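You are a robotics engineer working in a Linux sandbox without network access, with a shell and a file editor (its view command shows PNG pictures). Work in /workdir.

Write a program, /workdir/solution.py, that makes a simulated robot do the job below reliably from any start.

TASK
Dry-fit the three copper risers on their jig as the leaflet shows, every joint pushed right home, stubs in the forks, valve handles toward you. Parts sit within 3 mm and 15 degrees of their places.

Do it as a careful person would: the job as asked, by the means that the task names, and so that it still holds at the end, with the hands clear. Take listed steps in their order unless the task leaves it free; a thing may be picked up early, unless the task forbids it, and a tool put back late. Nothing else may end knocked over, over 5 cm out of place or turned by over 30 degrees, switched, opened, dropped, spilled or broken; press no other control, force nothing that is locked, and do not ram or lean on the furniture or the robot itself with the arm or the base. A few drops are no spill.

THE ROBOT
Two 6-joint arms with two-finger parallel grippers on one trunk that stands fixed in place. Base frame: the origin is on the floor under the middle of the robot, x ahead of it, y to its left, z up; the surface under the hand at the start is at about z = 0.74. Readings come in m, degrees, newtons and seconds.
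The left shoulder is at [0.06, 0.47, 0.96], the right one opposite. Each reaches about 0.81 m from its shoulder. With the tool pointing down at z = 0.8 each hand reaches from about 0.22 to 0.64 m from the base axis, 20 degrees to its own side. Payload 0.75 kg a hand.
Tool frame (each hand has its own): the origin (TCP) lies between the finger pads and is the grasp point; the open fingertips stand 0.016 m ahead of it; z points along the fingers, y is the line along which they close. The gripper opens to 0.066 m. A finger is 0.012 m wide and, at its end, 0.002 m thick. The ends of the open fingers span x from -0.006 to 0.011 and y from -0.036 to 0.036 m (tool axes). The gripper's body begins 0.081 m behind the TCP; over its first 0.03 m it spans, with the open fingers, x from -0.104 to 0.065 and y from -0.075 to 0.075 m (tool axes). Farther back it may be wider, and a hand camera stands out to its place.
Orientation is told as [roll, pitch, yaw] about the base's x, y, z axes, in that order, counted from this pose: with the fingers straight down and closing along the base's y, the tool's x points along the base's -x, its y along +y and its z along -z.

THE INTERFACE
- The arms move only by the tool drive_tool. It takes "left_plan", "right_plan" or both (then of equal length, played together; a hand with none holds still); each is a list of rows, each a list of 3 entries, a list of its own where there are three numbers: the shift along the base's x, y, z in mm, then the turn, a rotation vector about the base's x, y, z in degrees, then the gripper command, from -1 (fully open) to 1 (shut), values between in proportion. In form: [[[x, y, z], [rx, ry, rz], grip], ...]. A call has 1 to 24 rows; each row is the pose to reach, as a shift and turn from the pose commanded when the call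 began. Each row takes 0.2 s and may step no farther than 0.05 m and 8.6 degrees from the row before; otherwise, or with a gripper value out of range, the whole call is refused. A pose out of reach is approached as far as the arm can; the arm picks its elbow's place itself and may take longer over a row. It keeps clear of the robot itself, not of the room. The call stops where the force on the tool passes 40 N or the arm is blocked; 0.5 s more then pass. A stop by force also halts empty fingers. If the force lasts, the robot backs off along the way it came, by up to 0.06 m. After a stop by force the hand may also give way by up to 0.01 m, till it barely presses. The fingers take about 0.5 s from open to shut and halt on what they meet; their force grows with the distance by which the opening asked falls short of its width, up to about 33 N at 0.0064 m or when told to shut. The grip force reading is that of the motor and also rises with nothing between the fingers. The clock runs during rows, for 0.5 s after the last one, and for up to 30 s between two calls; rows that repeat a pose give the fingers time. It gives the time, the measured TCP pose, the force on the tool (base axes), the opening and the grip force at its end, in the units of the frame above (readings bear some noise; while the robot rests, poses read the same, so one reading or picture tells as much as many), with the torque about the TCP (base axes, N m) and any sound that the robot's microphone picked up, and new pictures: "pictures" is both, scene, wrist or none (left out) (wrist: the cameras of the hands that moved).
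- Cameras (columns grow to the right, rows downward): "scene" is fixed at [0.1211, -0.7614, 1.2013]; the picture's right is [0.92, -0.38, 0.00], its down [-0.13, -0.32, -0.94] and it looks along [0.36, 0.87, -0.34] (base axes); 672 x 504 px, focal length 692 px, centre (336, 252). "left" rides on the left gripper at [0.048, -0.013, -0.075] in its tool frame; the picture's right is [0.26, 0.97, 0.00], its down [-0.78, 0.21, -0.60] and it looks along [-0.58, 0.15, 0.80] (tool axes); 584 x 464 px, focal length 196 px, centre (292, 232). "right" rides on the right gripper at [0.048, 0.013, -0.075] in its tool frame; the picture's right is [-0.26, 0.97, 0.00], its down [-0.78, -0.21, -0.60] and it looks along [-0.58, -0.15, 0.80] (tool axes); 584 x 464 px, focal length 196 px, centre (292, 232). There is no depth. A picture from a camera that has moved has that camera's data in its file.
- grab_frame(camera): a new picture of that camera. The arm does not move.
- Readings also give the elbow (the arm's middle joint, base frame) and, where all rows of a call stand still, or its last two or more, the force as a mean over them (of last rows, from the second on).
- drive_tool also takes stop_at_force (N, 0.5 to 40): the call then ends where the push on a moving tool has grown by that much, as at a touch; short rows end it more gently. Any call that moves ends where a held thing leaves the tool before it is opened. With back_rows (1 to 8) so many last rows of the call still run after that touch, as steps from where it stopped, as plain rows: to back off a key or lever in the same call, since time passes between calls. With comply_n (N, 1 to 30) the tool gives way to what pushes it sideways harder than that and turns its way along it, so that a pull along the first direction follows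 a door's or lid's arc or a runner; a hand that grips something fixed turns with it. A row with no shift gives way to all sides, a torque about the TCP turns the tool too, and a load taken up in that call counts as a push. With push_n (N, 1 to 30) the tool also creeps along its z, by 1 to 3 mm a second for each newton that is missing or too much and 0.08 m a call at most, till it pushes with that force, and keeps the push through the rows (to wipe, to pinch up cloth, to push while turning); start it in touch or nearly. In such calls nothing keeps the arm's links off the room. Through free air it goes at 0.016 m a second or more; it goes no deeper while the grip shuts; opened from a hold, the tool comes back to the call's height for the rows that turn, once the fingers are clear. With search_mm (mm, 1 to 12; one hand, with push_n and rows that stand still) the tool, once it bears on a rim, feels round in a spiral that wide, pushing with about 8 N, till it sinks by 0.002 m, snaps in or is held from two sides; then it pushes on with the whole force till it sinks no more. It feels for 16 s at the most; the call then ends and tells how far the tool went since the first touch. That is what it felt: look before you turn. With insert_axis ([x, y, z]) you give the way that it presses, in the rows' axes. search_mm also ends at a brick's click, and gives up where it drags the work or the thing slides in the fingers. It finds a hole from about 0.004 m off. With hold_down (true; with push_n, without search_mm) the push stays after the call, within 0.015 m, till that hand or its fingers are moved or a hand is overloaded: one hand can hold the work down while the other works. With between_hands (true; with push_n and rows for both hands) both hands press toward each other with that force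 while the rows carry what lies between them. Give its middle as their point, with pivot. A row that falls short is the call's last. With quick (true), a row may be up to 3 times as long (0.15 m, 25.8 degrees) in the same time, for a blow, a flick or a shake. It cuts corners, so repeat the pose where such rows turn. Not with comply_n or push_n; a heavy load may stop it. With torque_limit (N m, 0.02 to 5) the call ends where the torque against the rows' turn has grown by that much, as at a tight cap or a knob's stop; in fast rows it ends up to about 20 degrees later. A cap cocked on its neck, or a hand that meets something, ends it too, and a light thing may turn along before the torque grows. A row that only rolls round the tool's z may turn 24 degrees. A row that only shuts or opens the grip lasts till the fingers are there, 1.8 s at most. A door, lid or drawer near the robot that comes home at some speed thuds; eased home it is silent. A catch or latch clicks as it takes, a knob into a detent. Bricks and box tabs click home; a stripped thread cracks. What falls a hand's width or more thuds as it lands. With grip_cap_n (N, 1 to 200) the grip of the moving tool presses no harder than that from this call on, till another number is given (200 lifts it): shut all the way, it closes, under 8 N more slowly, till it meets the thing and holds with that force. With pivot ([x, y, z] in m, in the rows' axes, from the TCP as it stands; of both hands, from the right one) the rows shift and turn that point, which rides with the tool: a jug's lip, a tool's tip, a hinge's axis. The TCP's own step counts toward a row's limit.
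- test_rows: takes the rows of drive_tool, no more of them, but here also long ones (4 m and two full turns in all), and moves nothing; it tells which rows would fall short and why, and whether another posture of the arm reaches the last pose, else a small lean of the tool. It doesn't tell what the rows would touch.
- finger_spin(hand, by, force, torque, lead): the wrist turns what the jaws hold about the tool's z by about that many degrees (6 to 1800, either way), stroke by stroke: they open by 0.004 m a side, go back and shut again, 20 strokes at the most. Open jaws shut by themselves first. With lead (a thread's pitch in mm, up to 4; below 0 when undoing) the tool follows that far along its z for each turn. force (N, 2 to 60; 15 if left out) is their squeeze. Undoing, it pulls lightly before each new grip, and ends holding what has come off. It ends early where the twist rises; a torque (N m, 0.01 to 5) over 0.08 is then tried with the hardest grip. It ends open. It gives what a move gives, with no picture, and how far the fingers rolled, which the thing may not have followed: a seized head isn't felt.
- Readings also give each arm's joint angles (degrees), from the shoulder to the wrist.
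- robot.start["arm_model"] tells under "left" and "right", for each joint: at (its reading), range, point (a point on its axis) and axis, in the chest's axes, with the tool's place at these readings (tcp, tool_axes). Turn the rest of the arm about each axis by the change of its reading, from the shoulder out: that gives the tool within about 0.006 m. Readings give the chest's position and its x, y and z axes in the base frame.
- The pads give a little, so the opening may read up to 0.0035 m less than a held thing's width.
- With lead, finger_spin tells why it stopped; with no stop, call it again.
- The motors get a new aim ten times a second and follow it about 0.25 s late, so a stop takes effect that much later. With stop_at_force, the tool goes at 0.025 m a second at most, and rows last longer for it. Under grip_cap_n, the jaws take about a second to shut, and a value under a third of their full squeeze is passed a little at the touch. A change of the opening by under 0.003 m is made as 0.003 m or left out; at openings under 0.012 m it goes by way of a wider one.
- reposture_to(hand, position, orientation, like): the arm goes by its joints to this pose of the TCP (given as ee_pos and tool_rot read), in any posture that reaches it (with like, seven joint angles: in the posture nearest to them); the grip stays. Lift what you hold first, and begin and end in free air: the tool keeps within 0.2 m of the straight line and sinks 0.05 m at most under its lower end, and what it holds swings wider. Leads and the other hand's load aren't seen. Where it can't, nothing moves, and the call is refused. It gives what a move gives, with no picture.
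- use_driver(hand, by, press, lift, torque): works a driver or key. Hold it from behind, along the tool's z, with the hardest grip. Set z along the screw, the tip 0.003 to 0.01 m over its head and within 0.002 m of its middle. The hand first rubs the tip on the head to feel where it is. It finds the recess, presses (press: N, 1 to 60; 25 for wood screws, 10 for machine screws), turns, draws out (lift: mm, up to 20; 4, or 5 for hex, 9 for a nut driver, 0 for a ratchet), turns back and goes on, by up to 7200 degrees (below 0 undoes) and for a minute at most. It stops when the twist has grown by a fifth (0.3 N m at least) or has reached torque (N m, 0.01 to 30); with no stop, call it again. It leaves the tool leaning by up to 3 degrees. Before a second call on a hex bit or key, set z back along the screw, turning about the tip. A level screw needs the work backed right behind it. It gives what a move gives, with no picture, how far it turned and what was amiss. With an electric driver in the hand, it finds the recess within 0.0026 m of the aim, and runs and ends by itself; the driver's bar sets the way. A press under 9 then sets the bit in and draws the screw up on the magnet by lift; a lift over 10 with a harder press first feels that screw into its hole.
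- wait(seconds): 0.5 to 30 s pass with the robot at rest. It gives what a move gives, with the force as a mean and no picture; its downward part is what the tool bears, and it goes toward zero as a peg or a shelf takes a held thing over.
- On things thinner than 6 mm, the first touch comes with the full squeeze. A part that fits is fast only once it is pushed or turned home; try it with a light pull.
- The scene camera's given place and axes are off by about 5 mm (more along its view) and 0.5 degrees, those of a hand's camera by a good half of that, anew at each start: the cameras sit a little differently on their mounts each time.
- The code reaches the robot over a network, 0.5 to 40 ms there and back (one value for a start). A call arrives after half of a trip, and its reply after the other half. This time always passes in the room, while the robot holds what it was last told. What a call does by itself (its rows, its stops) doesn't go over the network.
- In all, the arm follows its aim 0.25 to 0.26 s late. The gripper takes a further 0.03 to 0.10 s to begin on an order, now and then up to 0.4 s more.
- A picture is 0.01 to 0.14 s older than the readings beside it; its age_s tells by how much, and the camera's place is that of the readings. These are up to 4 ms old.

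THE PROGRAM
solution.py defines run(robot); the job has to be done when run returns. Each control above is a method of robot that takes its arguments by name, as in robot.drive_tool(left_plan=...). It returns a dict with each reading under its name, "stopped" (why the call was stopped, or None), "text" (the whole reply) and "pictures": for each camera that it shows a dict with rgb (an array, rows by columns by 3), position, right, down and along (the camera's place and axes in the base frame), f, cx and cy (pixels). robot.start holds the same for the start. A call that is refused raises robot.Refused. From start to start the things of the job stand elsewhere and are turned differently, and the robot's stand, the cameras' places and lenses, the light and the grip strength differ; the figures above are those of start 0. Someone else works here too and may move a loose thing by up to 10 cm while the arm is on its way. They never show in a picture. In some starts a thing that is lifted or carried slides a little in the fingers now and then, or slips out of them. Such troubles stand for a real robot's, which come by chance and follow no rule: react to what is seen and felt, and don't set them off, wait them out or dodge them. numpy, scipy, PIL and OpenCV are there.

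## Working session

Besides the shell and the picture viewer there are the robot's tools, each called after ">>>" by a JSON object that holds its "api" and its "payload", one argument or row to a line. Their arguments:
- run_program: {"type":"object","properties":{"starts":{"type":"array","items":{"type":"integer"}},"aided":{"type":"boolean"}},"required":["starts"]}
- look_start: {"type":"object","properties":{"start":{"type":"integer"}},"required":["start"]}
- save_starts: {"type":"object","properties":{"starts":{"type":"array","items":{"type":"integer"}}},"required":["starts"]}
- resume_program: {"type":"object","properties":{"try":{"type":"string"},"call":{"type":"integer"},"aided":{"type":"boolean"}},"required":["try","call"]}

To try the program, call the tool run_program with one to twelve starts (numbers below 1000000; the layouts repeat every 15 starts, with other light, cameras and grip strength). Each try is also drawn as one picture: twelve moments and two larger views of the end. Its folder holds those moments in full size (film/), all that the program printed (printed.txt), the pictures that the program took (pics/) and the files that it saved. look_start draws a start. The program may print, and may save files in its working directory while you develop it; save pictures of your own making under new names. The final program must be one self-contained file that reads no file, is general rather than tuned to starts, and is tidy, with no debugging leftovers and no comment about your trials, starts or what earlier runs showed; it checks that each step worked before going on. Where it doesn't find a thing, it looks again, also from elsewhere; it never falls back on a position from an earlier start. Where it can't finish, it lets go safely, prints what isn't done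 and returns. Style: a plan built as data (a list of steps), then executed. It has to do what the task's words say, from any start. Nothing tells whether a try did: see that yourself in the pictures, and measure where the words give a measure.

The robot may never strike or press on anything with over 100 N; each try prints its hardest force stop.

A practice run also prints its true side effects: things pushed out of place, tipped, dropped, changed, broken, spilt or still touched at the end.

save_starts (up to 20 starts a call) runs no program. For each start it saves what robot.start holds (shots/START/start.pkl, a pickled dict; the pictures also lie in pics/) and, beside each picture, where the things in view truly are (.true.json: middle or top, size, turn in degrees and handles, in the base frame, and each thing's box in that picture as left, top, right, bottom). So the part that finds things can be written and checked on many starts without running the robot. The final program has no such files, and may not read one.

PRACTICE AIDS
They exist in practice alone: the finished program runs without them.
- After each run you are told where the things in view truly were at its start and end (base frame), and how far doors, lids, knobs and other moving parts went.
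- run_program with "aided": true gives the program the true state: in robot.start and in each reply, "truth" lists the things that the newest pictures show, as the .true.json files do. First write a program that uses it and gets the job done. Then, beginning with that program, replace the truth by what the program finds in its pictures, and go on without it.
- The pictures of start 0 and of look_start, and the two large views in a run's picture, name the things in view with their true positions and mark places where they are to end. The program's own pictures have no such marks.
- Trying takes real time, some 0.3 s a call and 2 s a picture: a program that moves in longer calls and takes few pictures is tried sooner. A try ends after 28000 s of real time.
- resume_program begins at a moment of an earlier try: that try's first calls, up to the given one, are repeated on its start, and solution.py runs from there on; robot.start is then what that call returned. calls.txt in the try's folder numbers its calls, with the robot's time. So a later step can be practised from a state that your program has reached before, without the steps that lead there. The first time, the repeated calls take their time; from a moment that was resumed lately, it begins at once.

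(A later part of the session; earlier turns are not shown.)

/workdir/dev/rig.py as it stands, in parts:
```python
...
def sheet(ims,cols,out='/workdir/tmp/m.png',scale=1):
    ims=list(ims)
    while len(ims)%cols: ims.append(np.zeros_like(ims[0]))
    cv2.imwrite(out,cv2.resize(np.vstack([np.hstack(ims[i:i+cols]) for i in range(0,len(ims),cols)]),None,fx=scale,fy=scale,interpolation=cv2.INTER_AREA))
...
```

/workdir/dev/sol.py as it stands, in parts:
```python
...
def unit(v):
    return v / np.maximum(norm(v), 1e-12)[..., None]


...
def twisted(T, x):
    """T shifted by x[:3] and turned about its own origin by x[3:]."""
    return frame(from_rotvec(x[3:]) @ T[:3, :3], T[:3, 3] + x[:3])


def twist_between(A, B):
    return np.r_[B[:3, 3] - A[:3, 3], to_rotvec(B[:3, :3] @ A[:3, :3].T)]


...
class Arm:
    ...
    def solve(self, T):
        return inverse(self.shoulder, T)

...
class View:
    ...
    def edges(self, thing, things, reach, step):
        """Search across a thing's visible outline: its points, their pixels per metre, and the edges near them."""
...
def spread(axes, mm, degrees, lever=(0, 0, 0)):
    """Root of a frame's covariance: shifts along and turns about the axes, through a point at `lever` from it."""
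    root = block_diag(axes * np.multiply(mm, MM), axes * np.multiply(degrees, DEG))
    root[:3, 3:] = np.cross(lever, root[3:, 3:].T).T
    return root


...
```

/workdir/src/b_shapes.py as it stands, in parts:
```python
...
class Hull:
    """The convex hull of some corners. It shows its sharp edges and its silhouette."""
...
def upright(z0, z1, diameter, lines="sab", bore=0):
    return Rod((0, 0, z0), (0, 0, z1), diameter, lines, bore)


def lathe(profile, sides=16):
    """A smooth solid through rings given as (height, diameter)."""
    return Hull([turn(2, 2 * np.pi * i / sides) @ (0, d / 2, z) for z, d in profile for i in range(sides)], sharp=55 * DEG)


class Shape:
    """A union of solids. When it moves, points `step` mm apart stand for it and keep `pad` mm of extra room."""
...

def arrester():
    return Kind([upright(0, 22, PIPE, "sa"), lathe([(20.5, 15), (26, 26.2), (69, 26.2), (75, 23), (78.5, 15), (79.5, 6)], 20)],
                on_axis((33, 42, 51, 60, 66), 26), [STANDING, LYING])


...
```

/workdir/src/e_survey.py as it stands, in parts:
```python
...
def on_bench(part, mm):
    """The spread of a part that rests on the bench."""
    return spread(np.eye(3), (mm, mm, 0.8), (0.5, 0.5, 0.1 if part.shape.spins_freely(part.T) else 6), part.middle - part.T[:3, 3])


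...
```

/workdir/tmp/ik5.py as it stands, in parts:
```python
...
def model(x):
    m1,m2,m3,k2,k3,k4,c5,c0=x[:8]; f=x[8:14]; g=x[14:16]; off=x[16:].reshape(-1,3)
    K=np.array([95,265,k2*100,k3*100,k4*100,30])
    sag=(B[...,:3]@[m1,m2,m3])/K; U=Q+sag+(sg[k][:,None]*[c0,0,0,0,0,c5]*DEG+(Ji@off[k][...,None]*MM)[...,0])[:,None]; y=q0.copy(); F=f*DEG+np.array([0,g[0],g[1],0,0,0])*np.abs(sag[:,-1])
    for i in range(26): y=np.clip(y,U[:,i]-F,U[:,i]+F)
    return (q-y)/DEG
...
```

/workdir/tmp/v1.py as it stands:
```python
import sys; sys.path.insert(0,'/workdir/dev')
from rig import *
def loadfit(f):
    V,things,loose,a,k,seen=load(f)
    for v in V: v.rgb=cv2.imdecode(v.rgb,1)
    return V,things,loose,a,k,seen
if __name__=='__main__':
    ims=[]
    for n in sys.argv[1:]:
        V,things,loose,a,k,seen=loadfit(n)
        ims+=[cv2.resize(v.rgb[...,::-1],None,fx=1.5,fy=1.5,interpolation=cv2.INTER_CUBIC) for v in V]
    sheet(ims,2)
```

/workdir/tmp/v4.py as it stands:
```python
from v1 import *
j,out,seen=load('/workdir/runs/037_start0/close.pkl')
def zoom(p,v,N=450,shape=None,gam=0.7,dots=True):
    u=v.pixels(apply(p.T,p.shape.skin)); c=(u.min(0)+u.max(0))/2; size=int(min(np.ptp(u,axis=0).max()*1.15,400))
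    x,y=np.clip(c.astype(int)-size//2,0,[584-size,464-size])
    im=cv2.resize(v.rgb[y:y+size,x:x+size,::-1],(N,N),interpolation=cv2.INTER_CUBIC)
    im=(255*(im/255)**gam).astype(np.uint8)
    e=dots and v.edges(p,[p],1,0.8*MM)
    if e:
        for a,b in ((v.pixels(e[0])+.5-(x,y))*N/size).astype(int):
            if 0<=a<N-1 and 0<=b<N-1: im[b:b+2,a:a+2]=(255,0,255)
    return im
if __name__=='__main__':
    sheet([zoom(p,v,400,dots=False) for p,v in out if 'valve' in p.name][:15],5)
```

View /workdir/tmp/m.png

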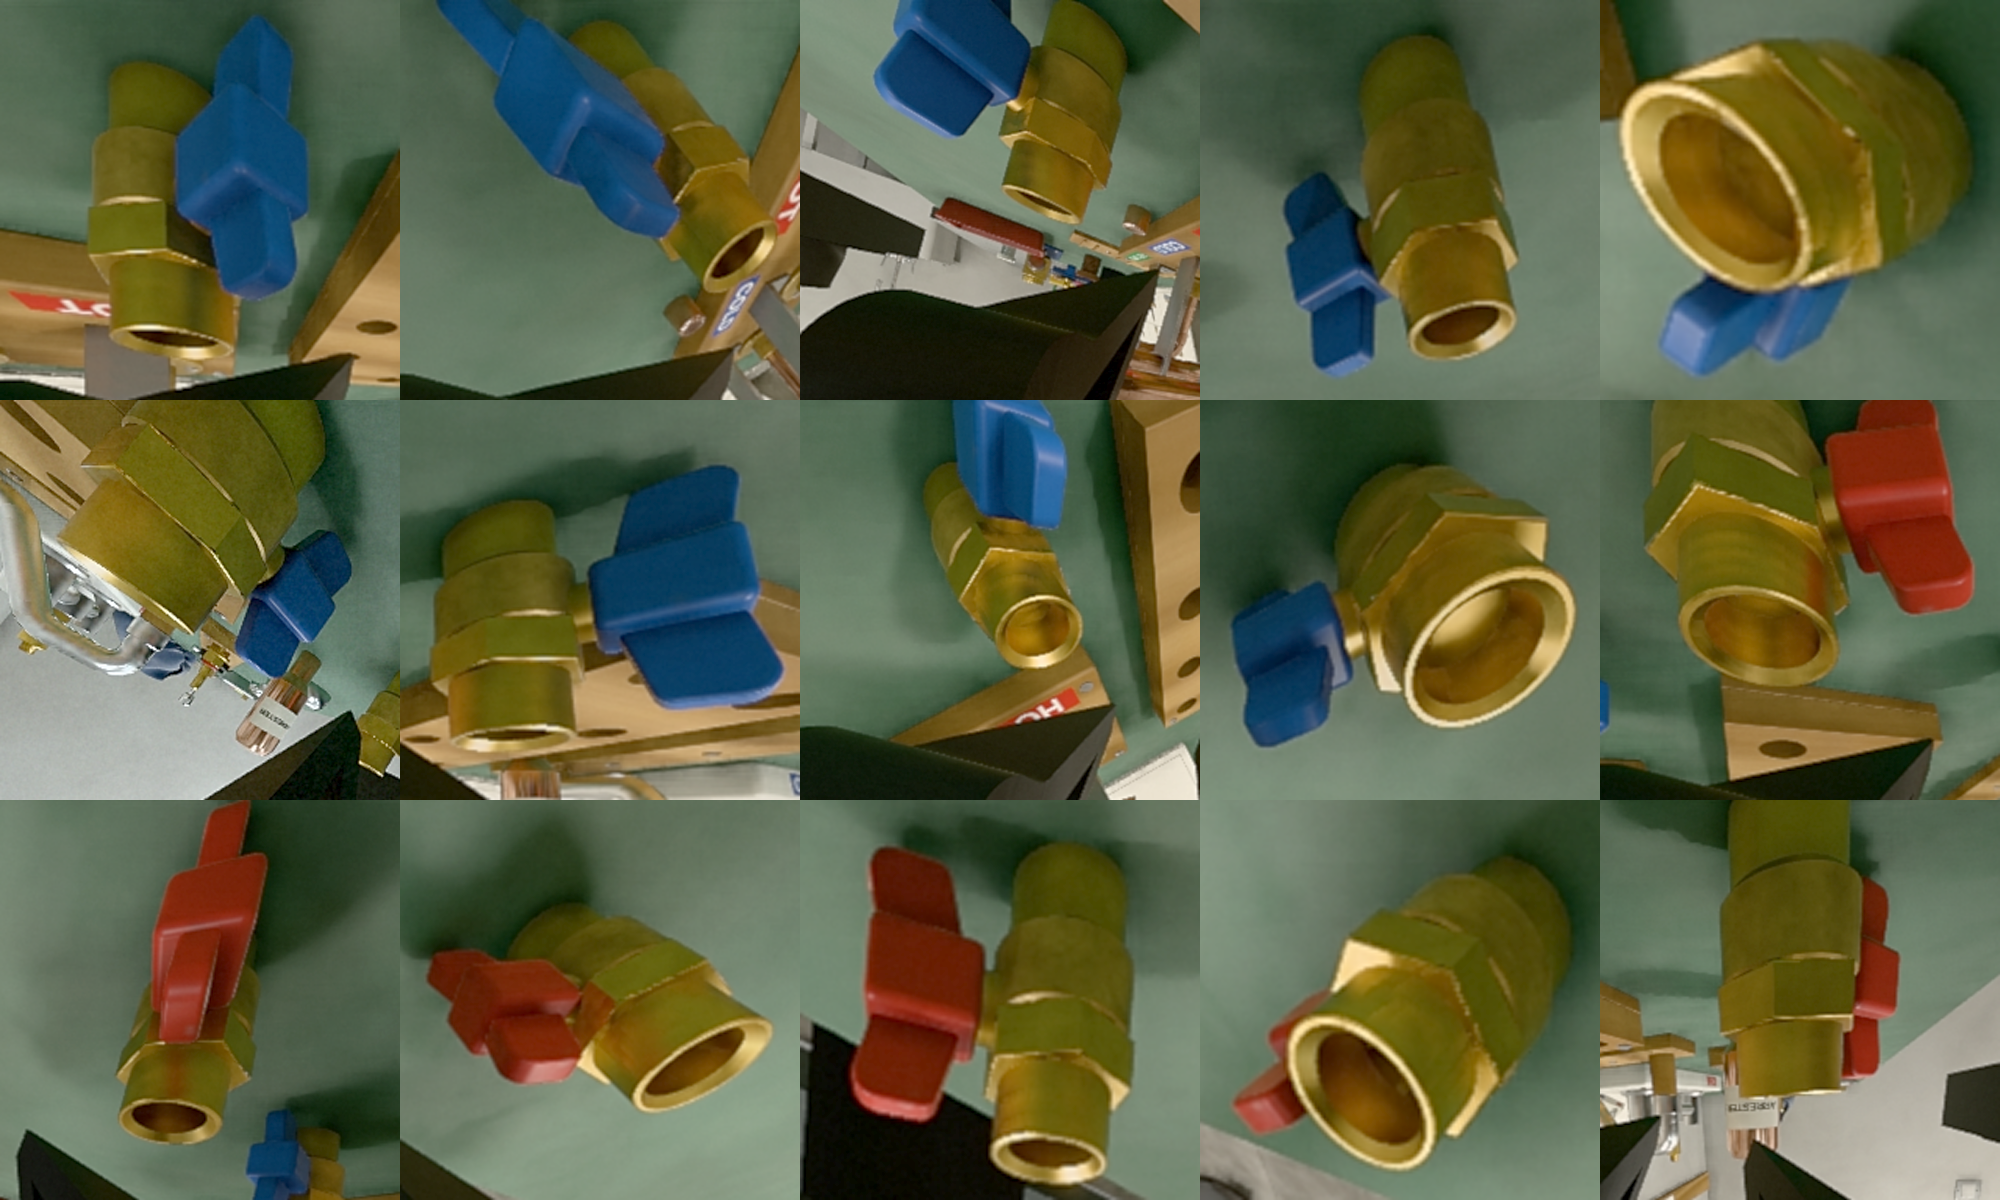

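```bash
cd /workdir; cat > tmp/v5.py <<'E'
from v4 import *
def rounded(xs,ys,zs,r):
    inner=np.array(list(itertools.product(*[(a+k,b-k) for (a,b),k in zip((xs,ys,zs),r)])))
    ball=unit(np.array([d for d in itertools.product((-1,0,1),repeat=3) if any(d)],float))
    return Hull((inner[:,None]+ball*r).reshape(-1,3),sharp=100*DEG)
def vmodel(p):
    g=lambda k:p[k]
    wing=[(x,y,g('zc')+s*z) for s in(1,-1) for y in(-g('wy'),g('wy')) for x,z in((-g('w0'),0),(-g('w1'),g('wz')-g('c1')),(-g('w1')-g('c1'),g('wz')),(-g('w2')+g('c2'),g('wz')),(-g('w2'),g('wz')-g('c2')))]
    return Shape(upright(0,g('z1'),g('d1'),'sa'),upright(g('z1'),g('z2'),g('d2'),'sa'),lathe([(g('z2'),g('D')),(g('z3'),g('D'))],6),
        upright(g('z3'),g('z4'),g('d3'),'sbB',g('bore')),rounded((-g('h1'),-g('h0')),(-g('hy'),g('hy')),(g('zc')-g('hz'),g('zc')+g('hz')),[g('r')]*3),Hull(wing,sharp=100*DEG))
P=dict(z1=13,z2=28,z3=36,z4=49,d1=21.4,d2=25.5,D=29,d3=21.4,bore=19.5,zc=24.5,h0=16.5,h1=35,hy=7,hz=7,r=1.5,wy=3.2,wz=21,w0=20,w1=22,w2=34,c1=2,c2=3)
def amodel(p):
    g=lambda k:p[k]
    return Shape(upright(0,g('z0')+1,g('d0'),'sa'),lathe([(g('z0'),g('d0')),(g('z1'),g('d1')),(g('z2'),g('d1')),(g('z3'),g('d3')),(g('z4'),g('d4')),(g('z5'),g('d5'))],20))
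A=dict(z0=20.5,d0=15.9,z1=26,d1=26.2,z2=69,z3=75,d3=23,z4=78.5,d4=15,z5=79.5,d5=6)
def local(part,views,blurs=(1,1,.8,.8,.7,.7),reach=4):
    movers=[part]+views; roots=[on_bench(part,3)]+[spread(np.eye(3),1,.3)]*len(views)
    state=np.concatenate([np.linalg.lstsq(r,twist_between(m.T0,m.T),rcond=None)[0] for m,r in zip(movers,roots)])
    rows=[]
    for i,v in enumerate(views):
        e=v.edges(part,[part],reach,1*MM)
        if not e: continue
        pts,gain,off,w=e; J=np.zeros((len(pts),len(state)))
        J[:,:6]=np.c_[gain,np.cross(pts-part.T[:3,3],gain)]@roots[0]
        J[:,6*i+6:6*i+12]=-np.c_[gain,np.cross(pts-v.T[:3,3],gain)]@roots[i+1]
        rows.append((J,off,w))
    J,o,w=map(np.concatenate,zip(*rows)); step=0*state
    for b in blurs:
        m=o-(J@step)[:,None]; pull=w*np.exp(-.5*(m/b)**2); tot=pull.sum(1); sc=J.T*(.5/(tot+.2))
        step+=np.linalg.solve((sc*tot)@J+np.eye(len(state)),sc@(pull*m).sum(1)-(state+step))
    return tot.clip(max=1).mean(),[twisted(m.T0,r@(state+step)[6*i:6*i+6]) for i,(m,r) in enumerate(zip(movers,roots))]
def optimise(key,model,P,fixed=()):
    groups={}
    for p,v in out:
        if key in p.name: groups.setdefault(p,[]).append(v); v.T0=v.T
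    def commit(res):
        for (p,V),(s,Ts) in zip(groups.items(),res):
            for m,T in zip([p]+V,Ts): m.T=T
    def ev(P,**k):
        sh=model(P)
        for p in groups: p.shape=sh
        res=[local(p,V,**k) for p,V in groups.items()]
        return np.mean([r[0] for r in res]),res
    for p,V in groups.items(): p.T0=p.T
    for _ in range(3): s,res=ev(P,blurs=(5,4,3,3,2,2,1.5,1,1),reach=12); commit(res); print(s)
    best,res=ev(P); commit(res)
    for d in (.8,.4,.4,.2,.2):
        for k in P:
            if k in fixed: continue
            for sg in (1,-1):
                moved=False
                while True:
                    Q={**P,k:P[k]+sg*d}
                    if Q[k]<.3: break
                    s,res=ev(Q)
                    if s<=best: break
                    best,P,moved=s,Q,True; commit(res)
                if moved: break
        best,res=ev(P); commit(res)
        print(round(best,3),{k:round(v,1) for k,v in P.items()},flush=True)
    for p,V in groups.items(): print(p.T[:3,3]/MM,[(twist_between(v.T0,v.T)[:3]/MM).round(1).tolist() for v in V])
    return P
if __name__=='__main__':
    if sys.argv[1]=='v':
        optimise('valve',vmodel,P,('z4',)); sheet([zoom(p,v,500) for p,v in out if 'valve' in p.name][:12],4,'/workdir/tmp/mv.png')
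    else:
        optimise('arrester',amodel,A); sheet([zoom(p,v,500) for p,v in out if 'arre' in p.name][:8],4,'/workdir/tmp/ma.png')
E
(OMP_NUM_THREADS=1 timeout 550 python3 tmp/v5.py a > tmp/a.txt 2>&1 &) ; OMP_NUM_THREADS=1 timeout 560 python3 tmp/v5.py v; cat tmp/a.txt; grep -n "def on_bench" -A8 src/e_survey.py; grep -n "def opaque" -A6 src/*.py
```

```text
Traceback (most recent call last):
  File "/workdir/tmp/v5.py", line 67, in <module>
    optimise('arrester',amodel,A); sheet([zoom(p,v,500) for p,v in out if 'arre' in p.name][:8],4,'/workdir/tmp/ma.png')
    ~~~~~~~~^^^^^^^^^^^^^^^^^^^^^
  File "/workdir/tmp/v5.py", line 45, in optimise
    for _ in range(3): s,res=ev(P,blurs=(5,4,3,3,2,2,1.5,1,1),reach=12); commit(res); print(s)
                             ~~^^^^^^^^^^^^^^^^^^^^^^^^^^^^^^^^^^^^^^^^
  File "/workdir/tmp/v5.py", line 42, in ev
    res=[local(p,V,**k) for p,V in groups.items()]
         ~~~~~^^^^^^^^^
  File "/workdir/tmp/v5.py", line 17, in local
    movers=[part]+views; roots=[on_bench(part,3)]+[spread(np.eye(3),1,.3)]*len(views)
                                ~~~~~~~~^^^^^^^^
  File "/workdir/dev/sol.py", line 1013, in on_bench
    return spread(np.eye(3), (mm, mm, 0.8), (0.5, 0.5, 0.1 if part.shape.spins_freely(part.T) else 6), part.middle - part.T[:3, 3])
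                                                              ^^^^^^^^^^^^^^^^^^^^^^^
AttributeError: 'Shape' object has no attribute 'spins_freely'
112:def on_bench(part, mm):
113-    """The spread of a part that rests on the bench."""
114-    return spread(np.eye(3), (mm, mm, 0.8), (0.5, 0.5, 0.1 if part.shape.spins_freely(part.T) else 6), part.middle - part.T[:3, 3])
115-
116-
117-class Chart:
118-    """How solid the space over the bench is: what shows as mat or wood from most sides is empty."""
119-
120-    def __init__(self, views, jig):
src/e_survey.py:107:def opaque(things):
src/e_survey.py-108-    """The things whose shapes are true enough to tell what they hide."""
src/e_survey.py-109-    return [thing for thing in things if thing.shape in (JIG, RACK, FLANGE, *KINDS.values())]
src/e_survey.py-110-
src/e_survey.py-111-
src/e_survey.py-112-def on_bench(part, mm):
src/e_survey.py-113-    """The spread of a part that rests on the bench."""Traceback (most recent call last):
  File "/workdir/tmp/v5.py", line 65, in <module>
    optimise('valve',vmodel,P,('z4',)); sheet([zoom(p,v,500) for p,v in out if 'valve' in p.name][:12],4,'/workdir/tmp/mv.png')
    ~~~~~~~~^^^^^^^^^^^^^^^^^^^^^^^^^^
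  File "/workdir/tmp/v5.py", line 45, in optimise
    for _ in range(3): s,res=ev(P,blurs=(5,4,3,3,2,2,1.5,1,1),reach=12); commit(res); print(s)
                             ~~^^^^^^^^^^^^^^^^^^^^^^^^^^^^^^^^^^^^^^^^
  File "/workdir/tmp/v5.py", line 42, in ev
    res=[local(p,V,**k) for p,V in groups.items()]
         ~~~~~^^^^^^^^^
  File "/workdir/tmp/v5.py", line 17, in local
    movers=[part]+views; roots=[on_bench(part,3)]+[spread(np.eye(3),1,.3)]*len(views)
                                ~~~~~~~~^^^^^^^^
  File "/workdir/dev/sol.py", line 1013, in on_bench
    return spread(np.eye(3), (mm, mm, 0.8), (0.5, 0.5, 0.1 if part.shape.spins_freely(part.T) else 6), part.middle - part.T[:3, 3])
                                                              ^^^^^^^^^^^^^^^^^^^^^^^
AttributeError: 'Shape' object has no attribute 'spins_freely'
```

```bash
cd /workdir; sed -i 's/roots=\[on_bench(part,3)\]/roots=[spread(np.eye(3),(3,3,1.5),(.7,.7,6 if "valve" in part.name else .1))]/' tmp/v5.py
(OMP_NUM_THREADS=1 timeout 550 python3 tmp/v5.py a > tmp/a.txt 2>&1 &) ; OMP_NUM_THREADS=1 timeout 560 python3 tmp/v5.py v; cat tmp/a.txt
```

```text
0.6626652450055522
0.6873971441072881
0.6886851896518118
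0.612 {'z1': 13.8, 'z2': 27.2, 'z3': 36, 'z4': 49, 'd1': 21.4, 'd2': 26.3, 'D': 29, 'd3': 22.2, 'bore': 19.5, 'zc': 24.5, 'h0': 15.7, 'h1': 34.2, 'hy': 7, 'hz': 7, 'r': 1.5, 'wy': 3.2, 'wz': 21, 'w0': 17.6, 'w1': 22, 'w2': 33.2, 'c1': 2, 'c2': 2.2}
0.641 {'z1': 13.8, 'z2': 27.6, 'z3': 36, 'z4': 49, 'd1': 22.2, 'd2': 26.3, 'D': 29, 'd3': 21.8, 'bore': 19.5, 'zc': 24.5, 'h0': 15.7, 'h1': 34.2, 'hy': 7, 'hz': 7, 'r': 1.5, 'wy': 2.8, 'wz': 21, 'w0': 17.2, 'w1': 22, 'w2': 33.6, 'c1': 2, 'c2': 1.8}
0.641 {'z1': 13.8, 'z2': 27.6, 'z3': 36, 'z4': 49, 'd1': 21.8, 'd2': 25.9, 'D': 29, 'd3': 21.8, 'bore': 19.5, 'zc': 24.5, 'h0': 15.7, 'h1': 34.2, 'hy': 7, 'hz': 7, 'r': 1.5, 'wy': 2.8, 'wz': 21, 'w0': 17.2, 'w1': 22, 'w2': 33.6, 'c1': 2, 'c2': 1.8}
0.649 {'z1': 13.8, 'z2': 27.6, 'z3': 36.2, 'z4': 49, 'd1': 22.0, 'd2': 26.1, 'D': 29, 'd3': 21.8, 'bore': 19.3, 'zc': 24.5, 'h0': 15.5, 'h1': 34.0, 'hy': 7, 'hz': 7, 'r': 1.5, 'wy': 2.8, 'wz': 21, 'w0': 17.2, 'w1': 22, 'w2': 33.6, 'c1': 1.8, 'c2': 1.8}
0.652 {'z1': 14.0, 'z2': 27.8, 'z3': 36.2, 'z4': 49, 'd1': 21.8, 'd2': 26.1, 'D': 29, 'd3': 21.8, 'bore': 19.3, 'zc': 24.5, 'h0': 15.5, 'h1': 34.0, 'hy': 7, 'hz': 7, 'r': 1.5, 'wy': 2.6, 'wz': 21, 'w0': 16.8, 'w1': 22, 'w2': 33.6, 'c1': 1.6, 'c2': 1.8}
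[405.31 108.64 737.95] [[0.2, 0.1, -0.1], [-0.9, -0.1, -0.7], [-0.2, 0.3, 0.3], [0.9, 0.0, -0.1], [0.3, -0.5, -0.2], [0.2, 1.1, 1.3], [-0.1, -0.6, -0.2], [-0.2, -0.9, -0.4], [-0.2, 0.5, -0.2]]
[314.27 163.66 738.23] [[-0.1, -0.3, 0.1], [-0.3, 1.0, -0.2], [-0.7, 0.8, -0.2], [0.7, 0.4, 0.0], [0.5, -0.6, -0.0], [0.3, -1.6, 0.4], [0.0, -0.8, 0.3], [-0.1, 0.4, -0.6], [-0.1, 0.6, -0.1]]
0.6302597806737119
0.634347973214341
0.6358034742591416
0.593 {'z0': 22.9, 'd0': 15.1, 'z1': 26, 'd1': 26.2, 'z2': 70.6, 'z3': 75, 'd3': 23, 'z4': 78.5, 'd4': 12.6, 'z5': 79.5, 'd5': 7.6}
0.596 {'z0': 23.3, 'd0': 15.1, 'z1': 26, 'd1': 26.2, 'z2': 70.6, 'z3': 75.8, 'd3': 23, 'z4': 78.5, 'd4': 12.6, 'z5': 79.5, 'd5': 7.6}
0.6 {'z0': 23.3, 'd0': 15.1, 'z1': 26, 'd1': 26.2, 'z2': 71.4, 'z3': 75.8, 'd3': 22.6, 'z4': 78.5, 'd4': 12.2, 'z5': 79.1, 'd5': 7.6}
0.606 {'z0': 23.7, 'd0': 14.9, 'z1': 26.2, 'd1': 26.2, 'z2': 71.2, 'z3': 75.8, 'd3': 22.4, 'z4': 78.5, 'd4': 12.2, 'z5': 79.1, 'd5': 7.6}
0.603 {'z0': 23.5, 'd0': 14.9, 'z1': 26.0, 'd1': 26.2, 'z2': 71.2, 'z3': 76.0, 'd3': 22.4, 'z4': 78.5, 'd4': 12.2, 'z5': 79.1, 'd5': 7.6}
[344.63 257.03 739.22] [[0.5, -0.1, 0.2], [0.4, -0.1, -0.7], [-0.5, 0.1, -0.4], [-0.9, -0.2, 0.1], [0.4, -0.2, 0.9], [0.1, -0.2, 0.6], [-0.1, 0.5, 0.4], [0.8, 0.7, -0.5], [-0.8, -0.6, -0.9]]
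```

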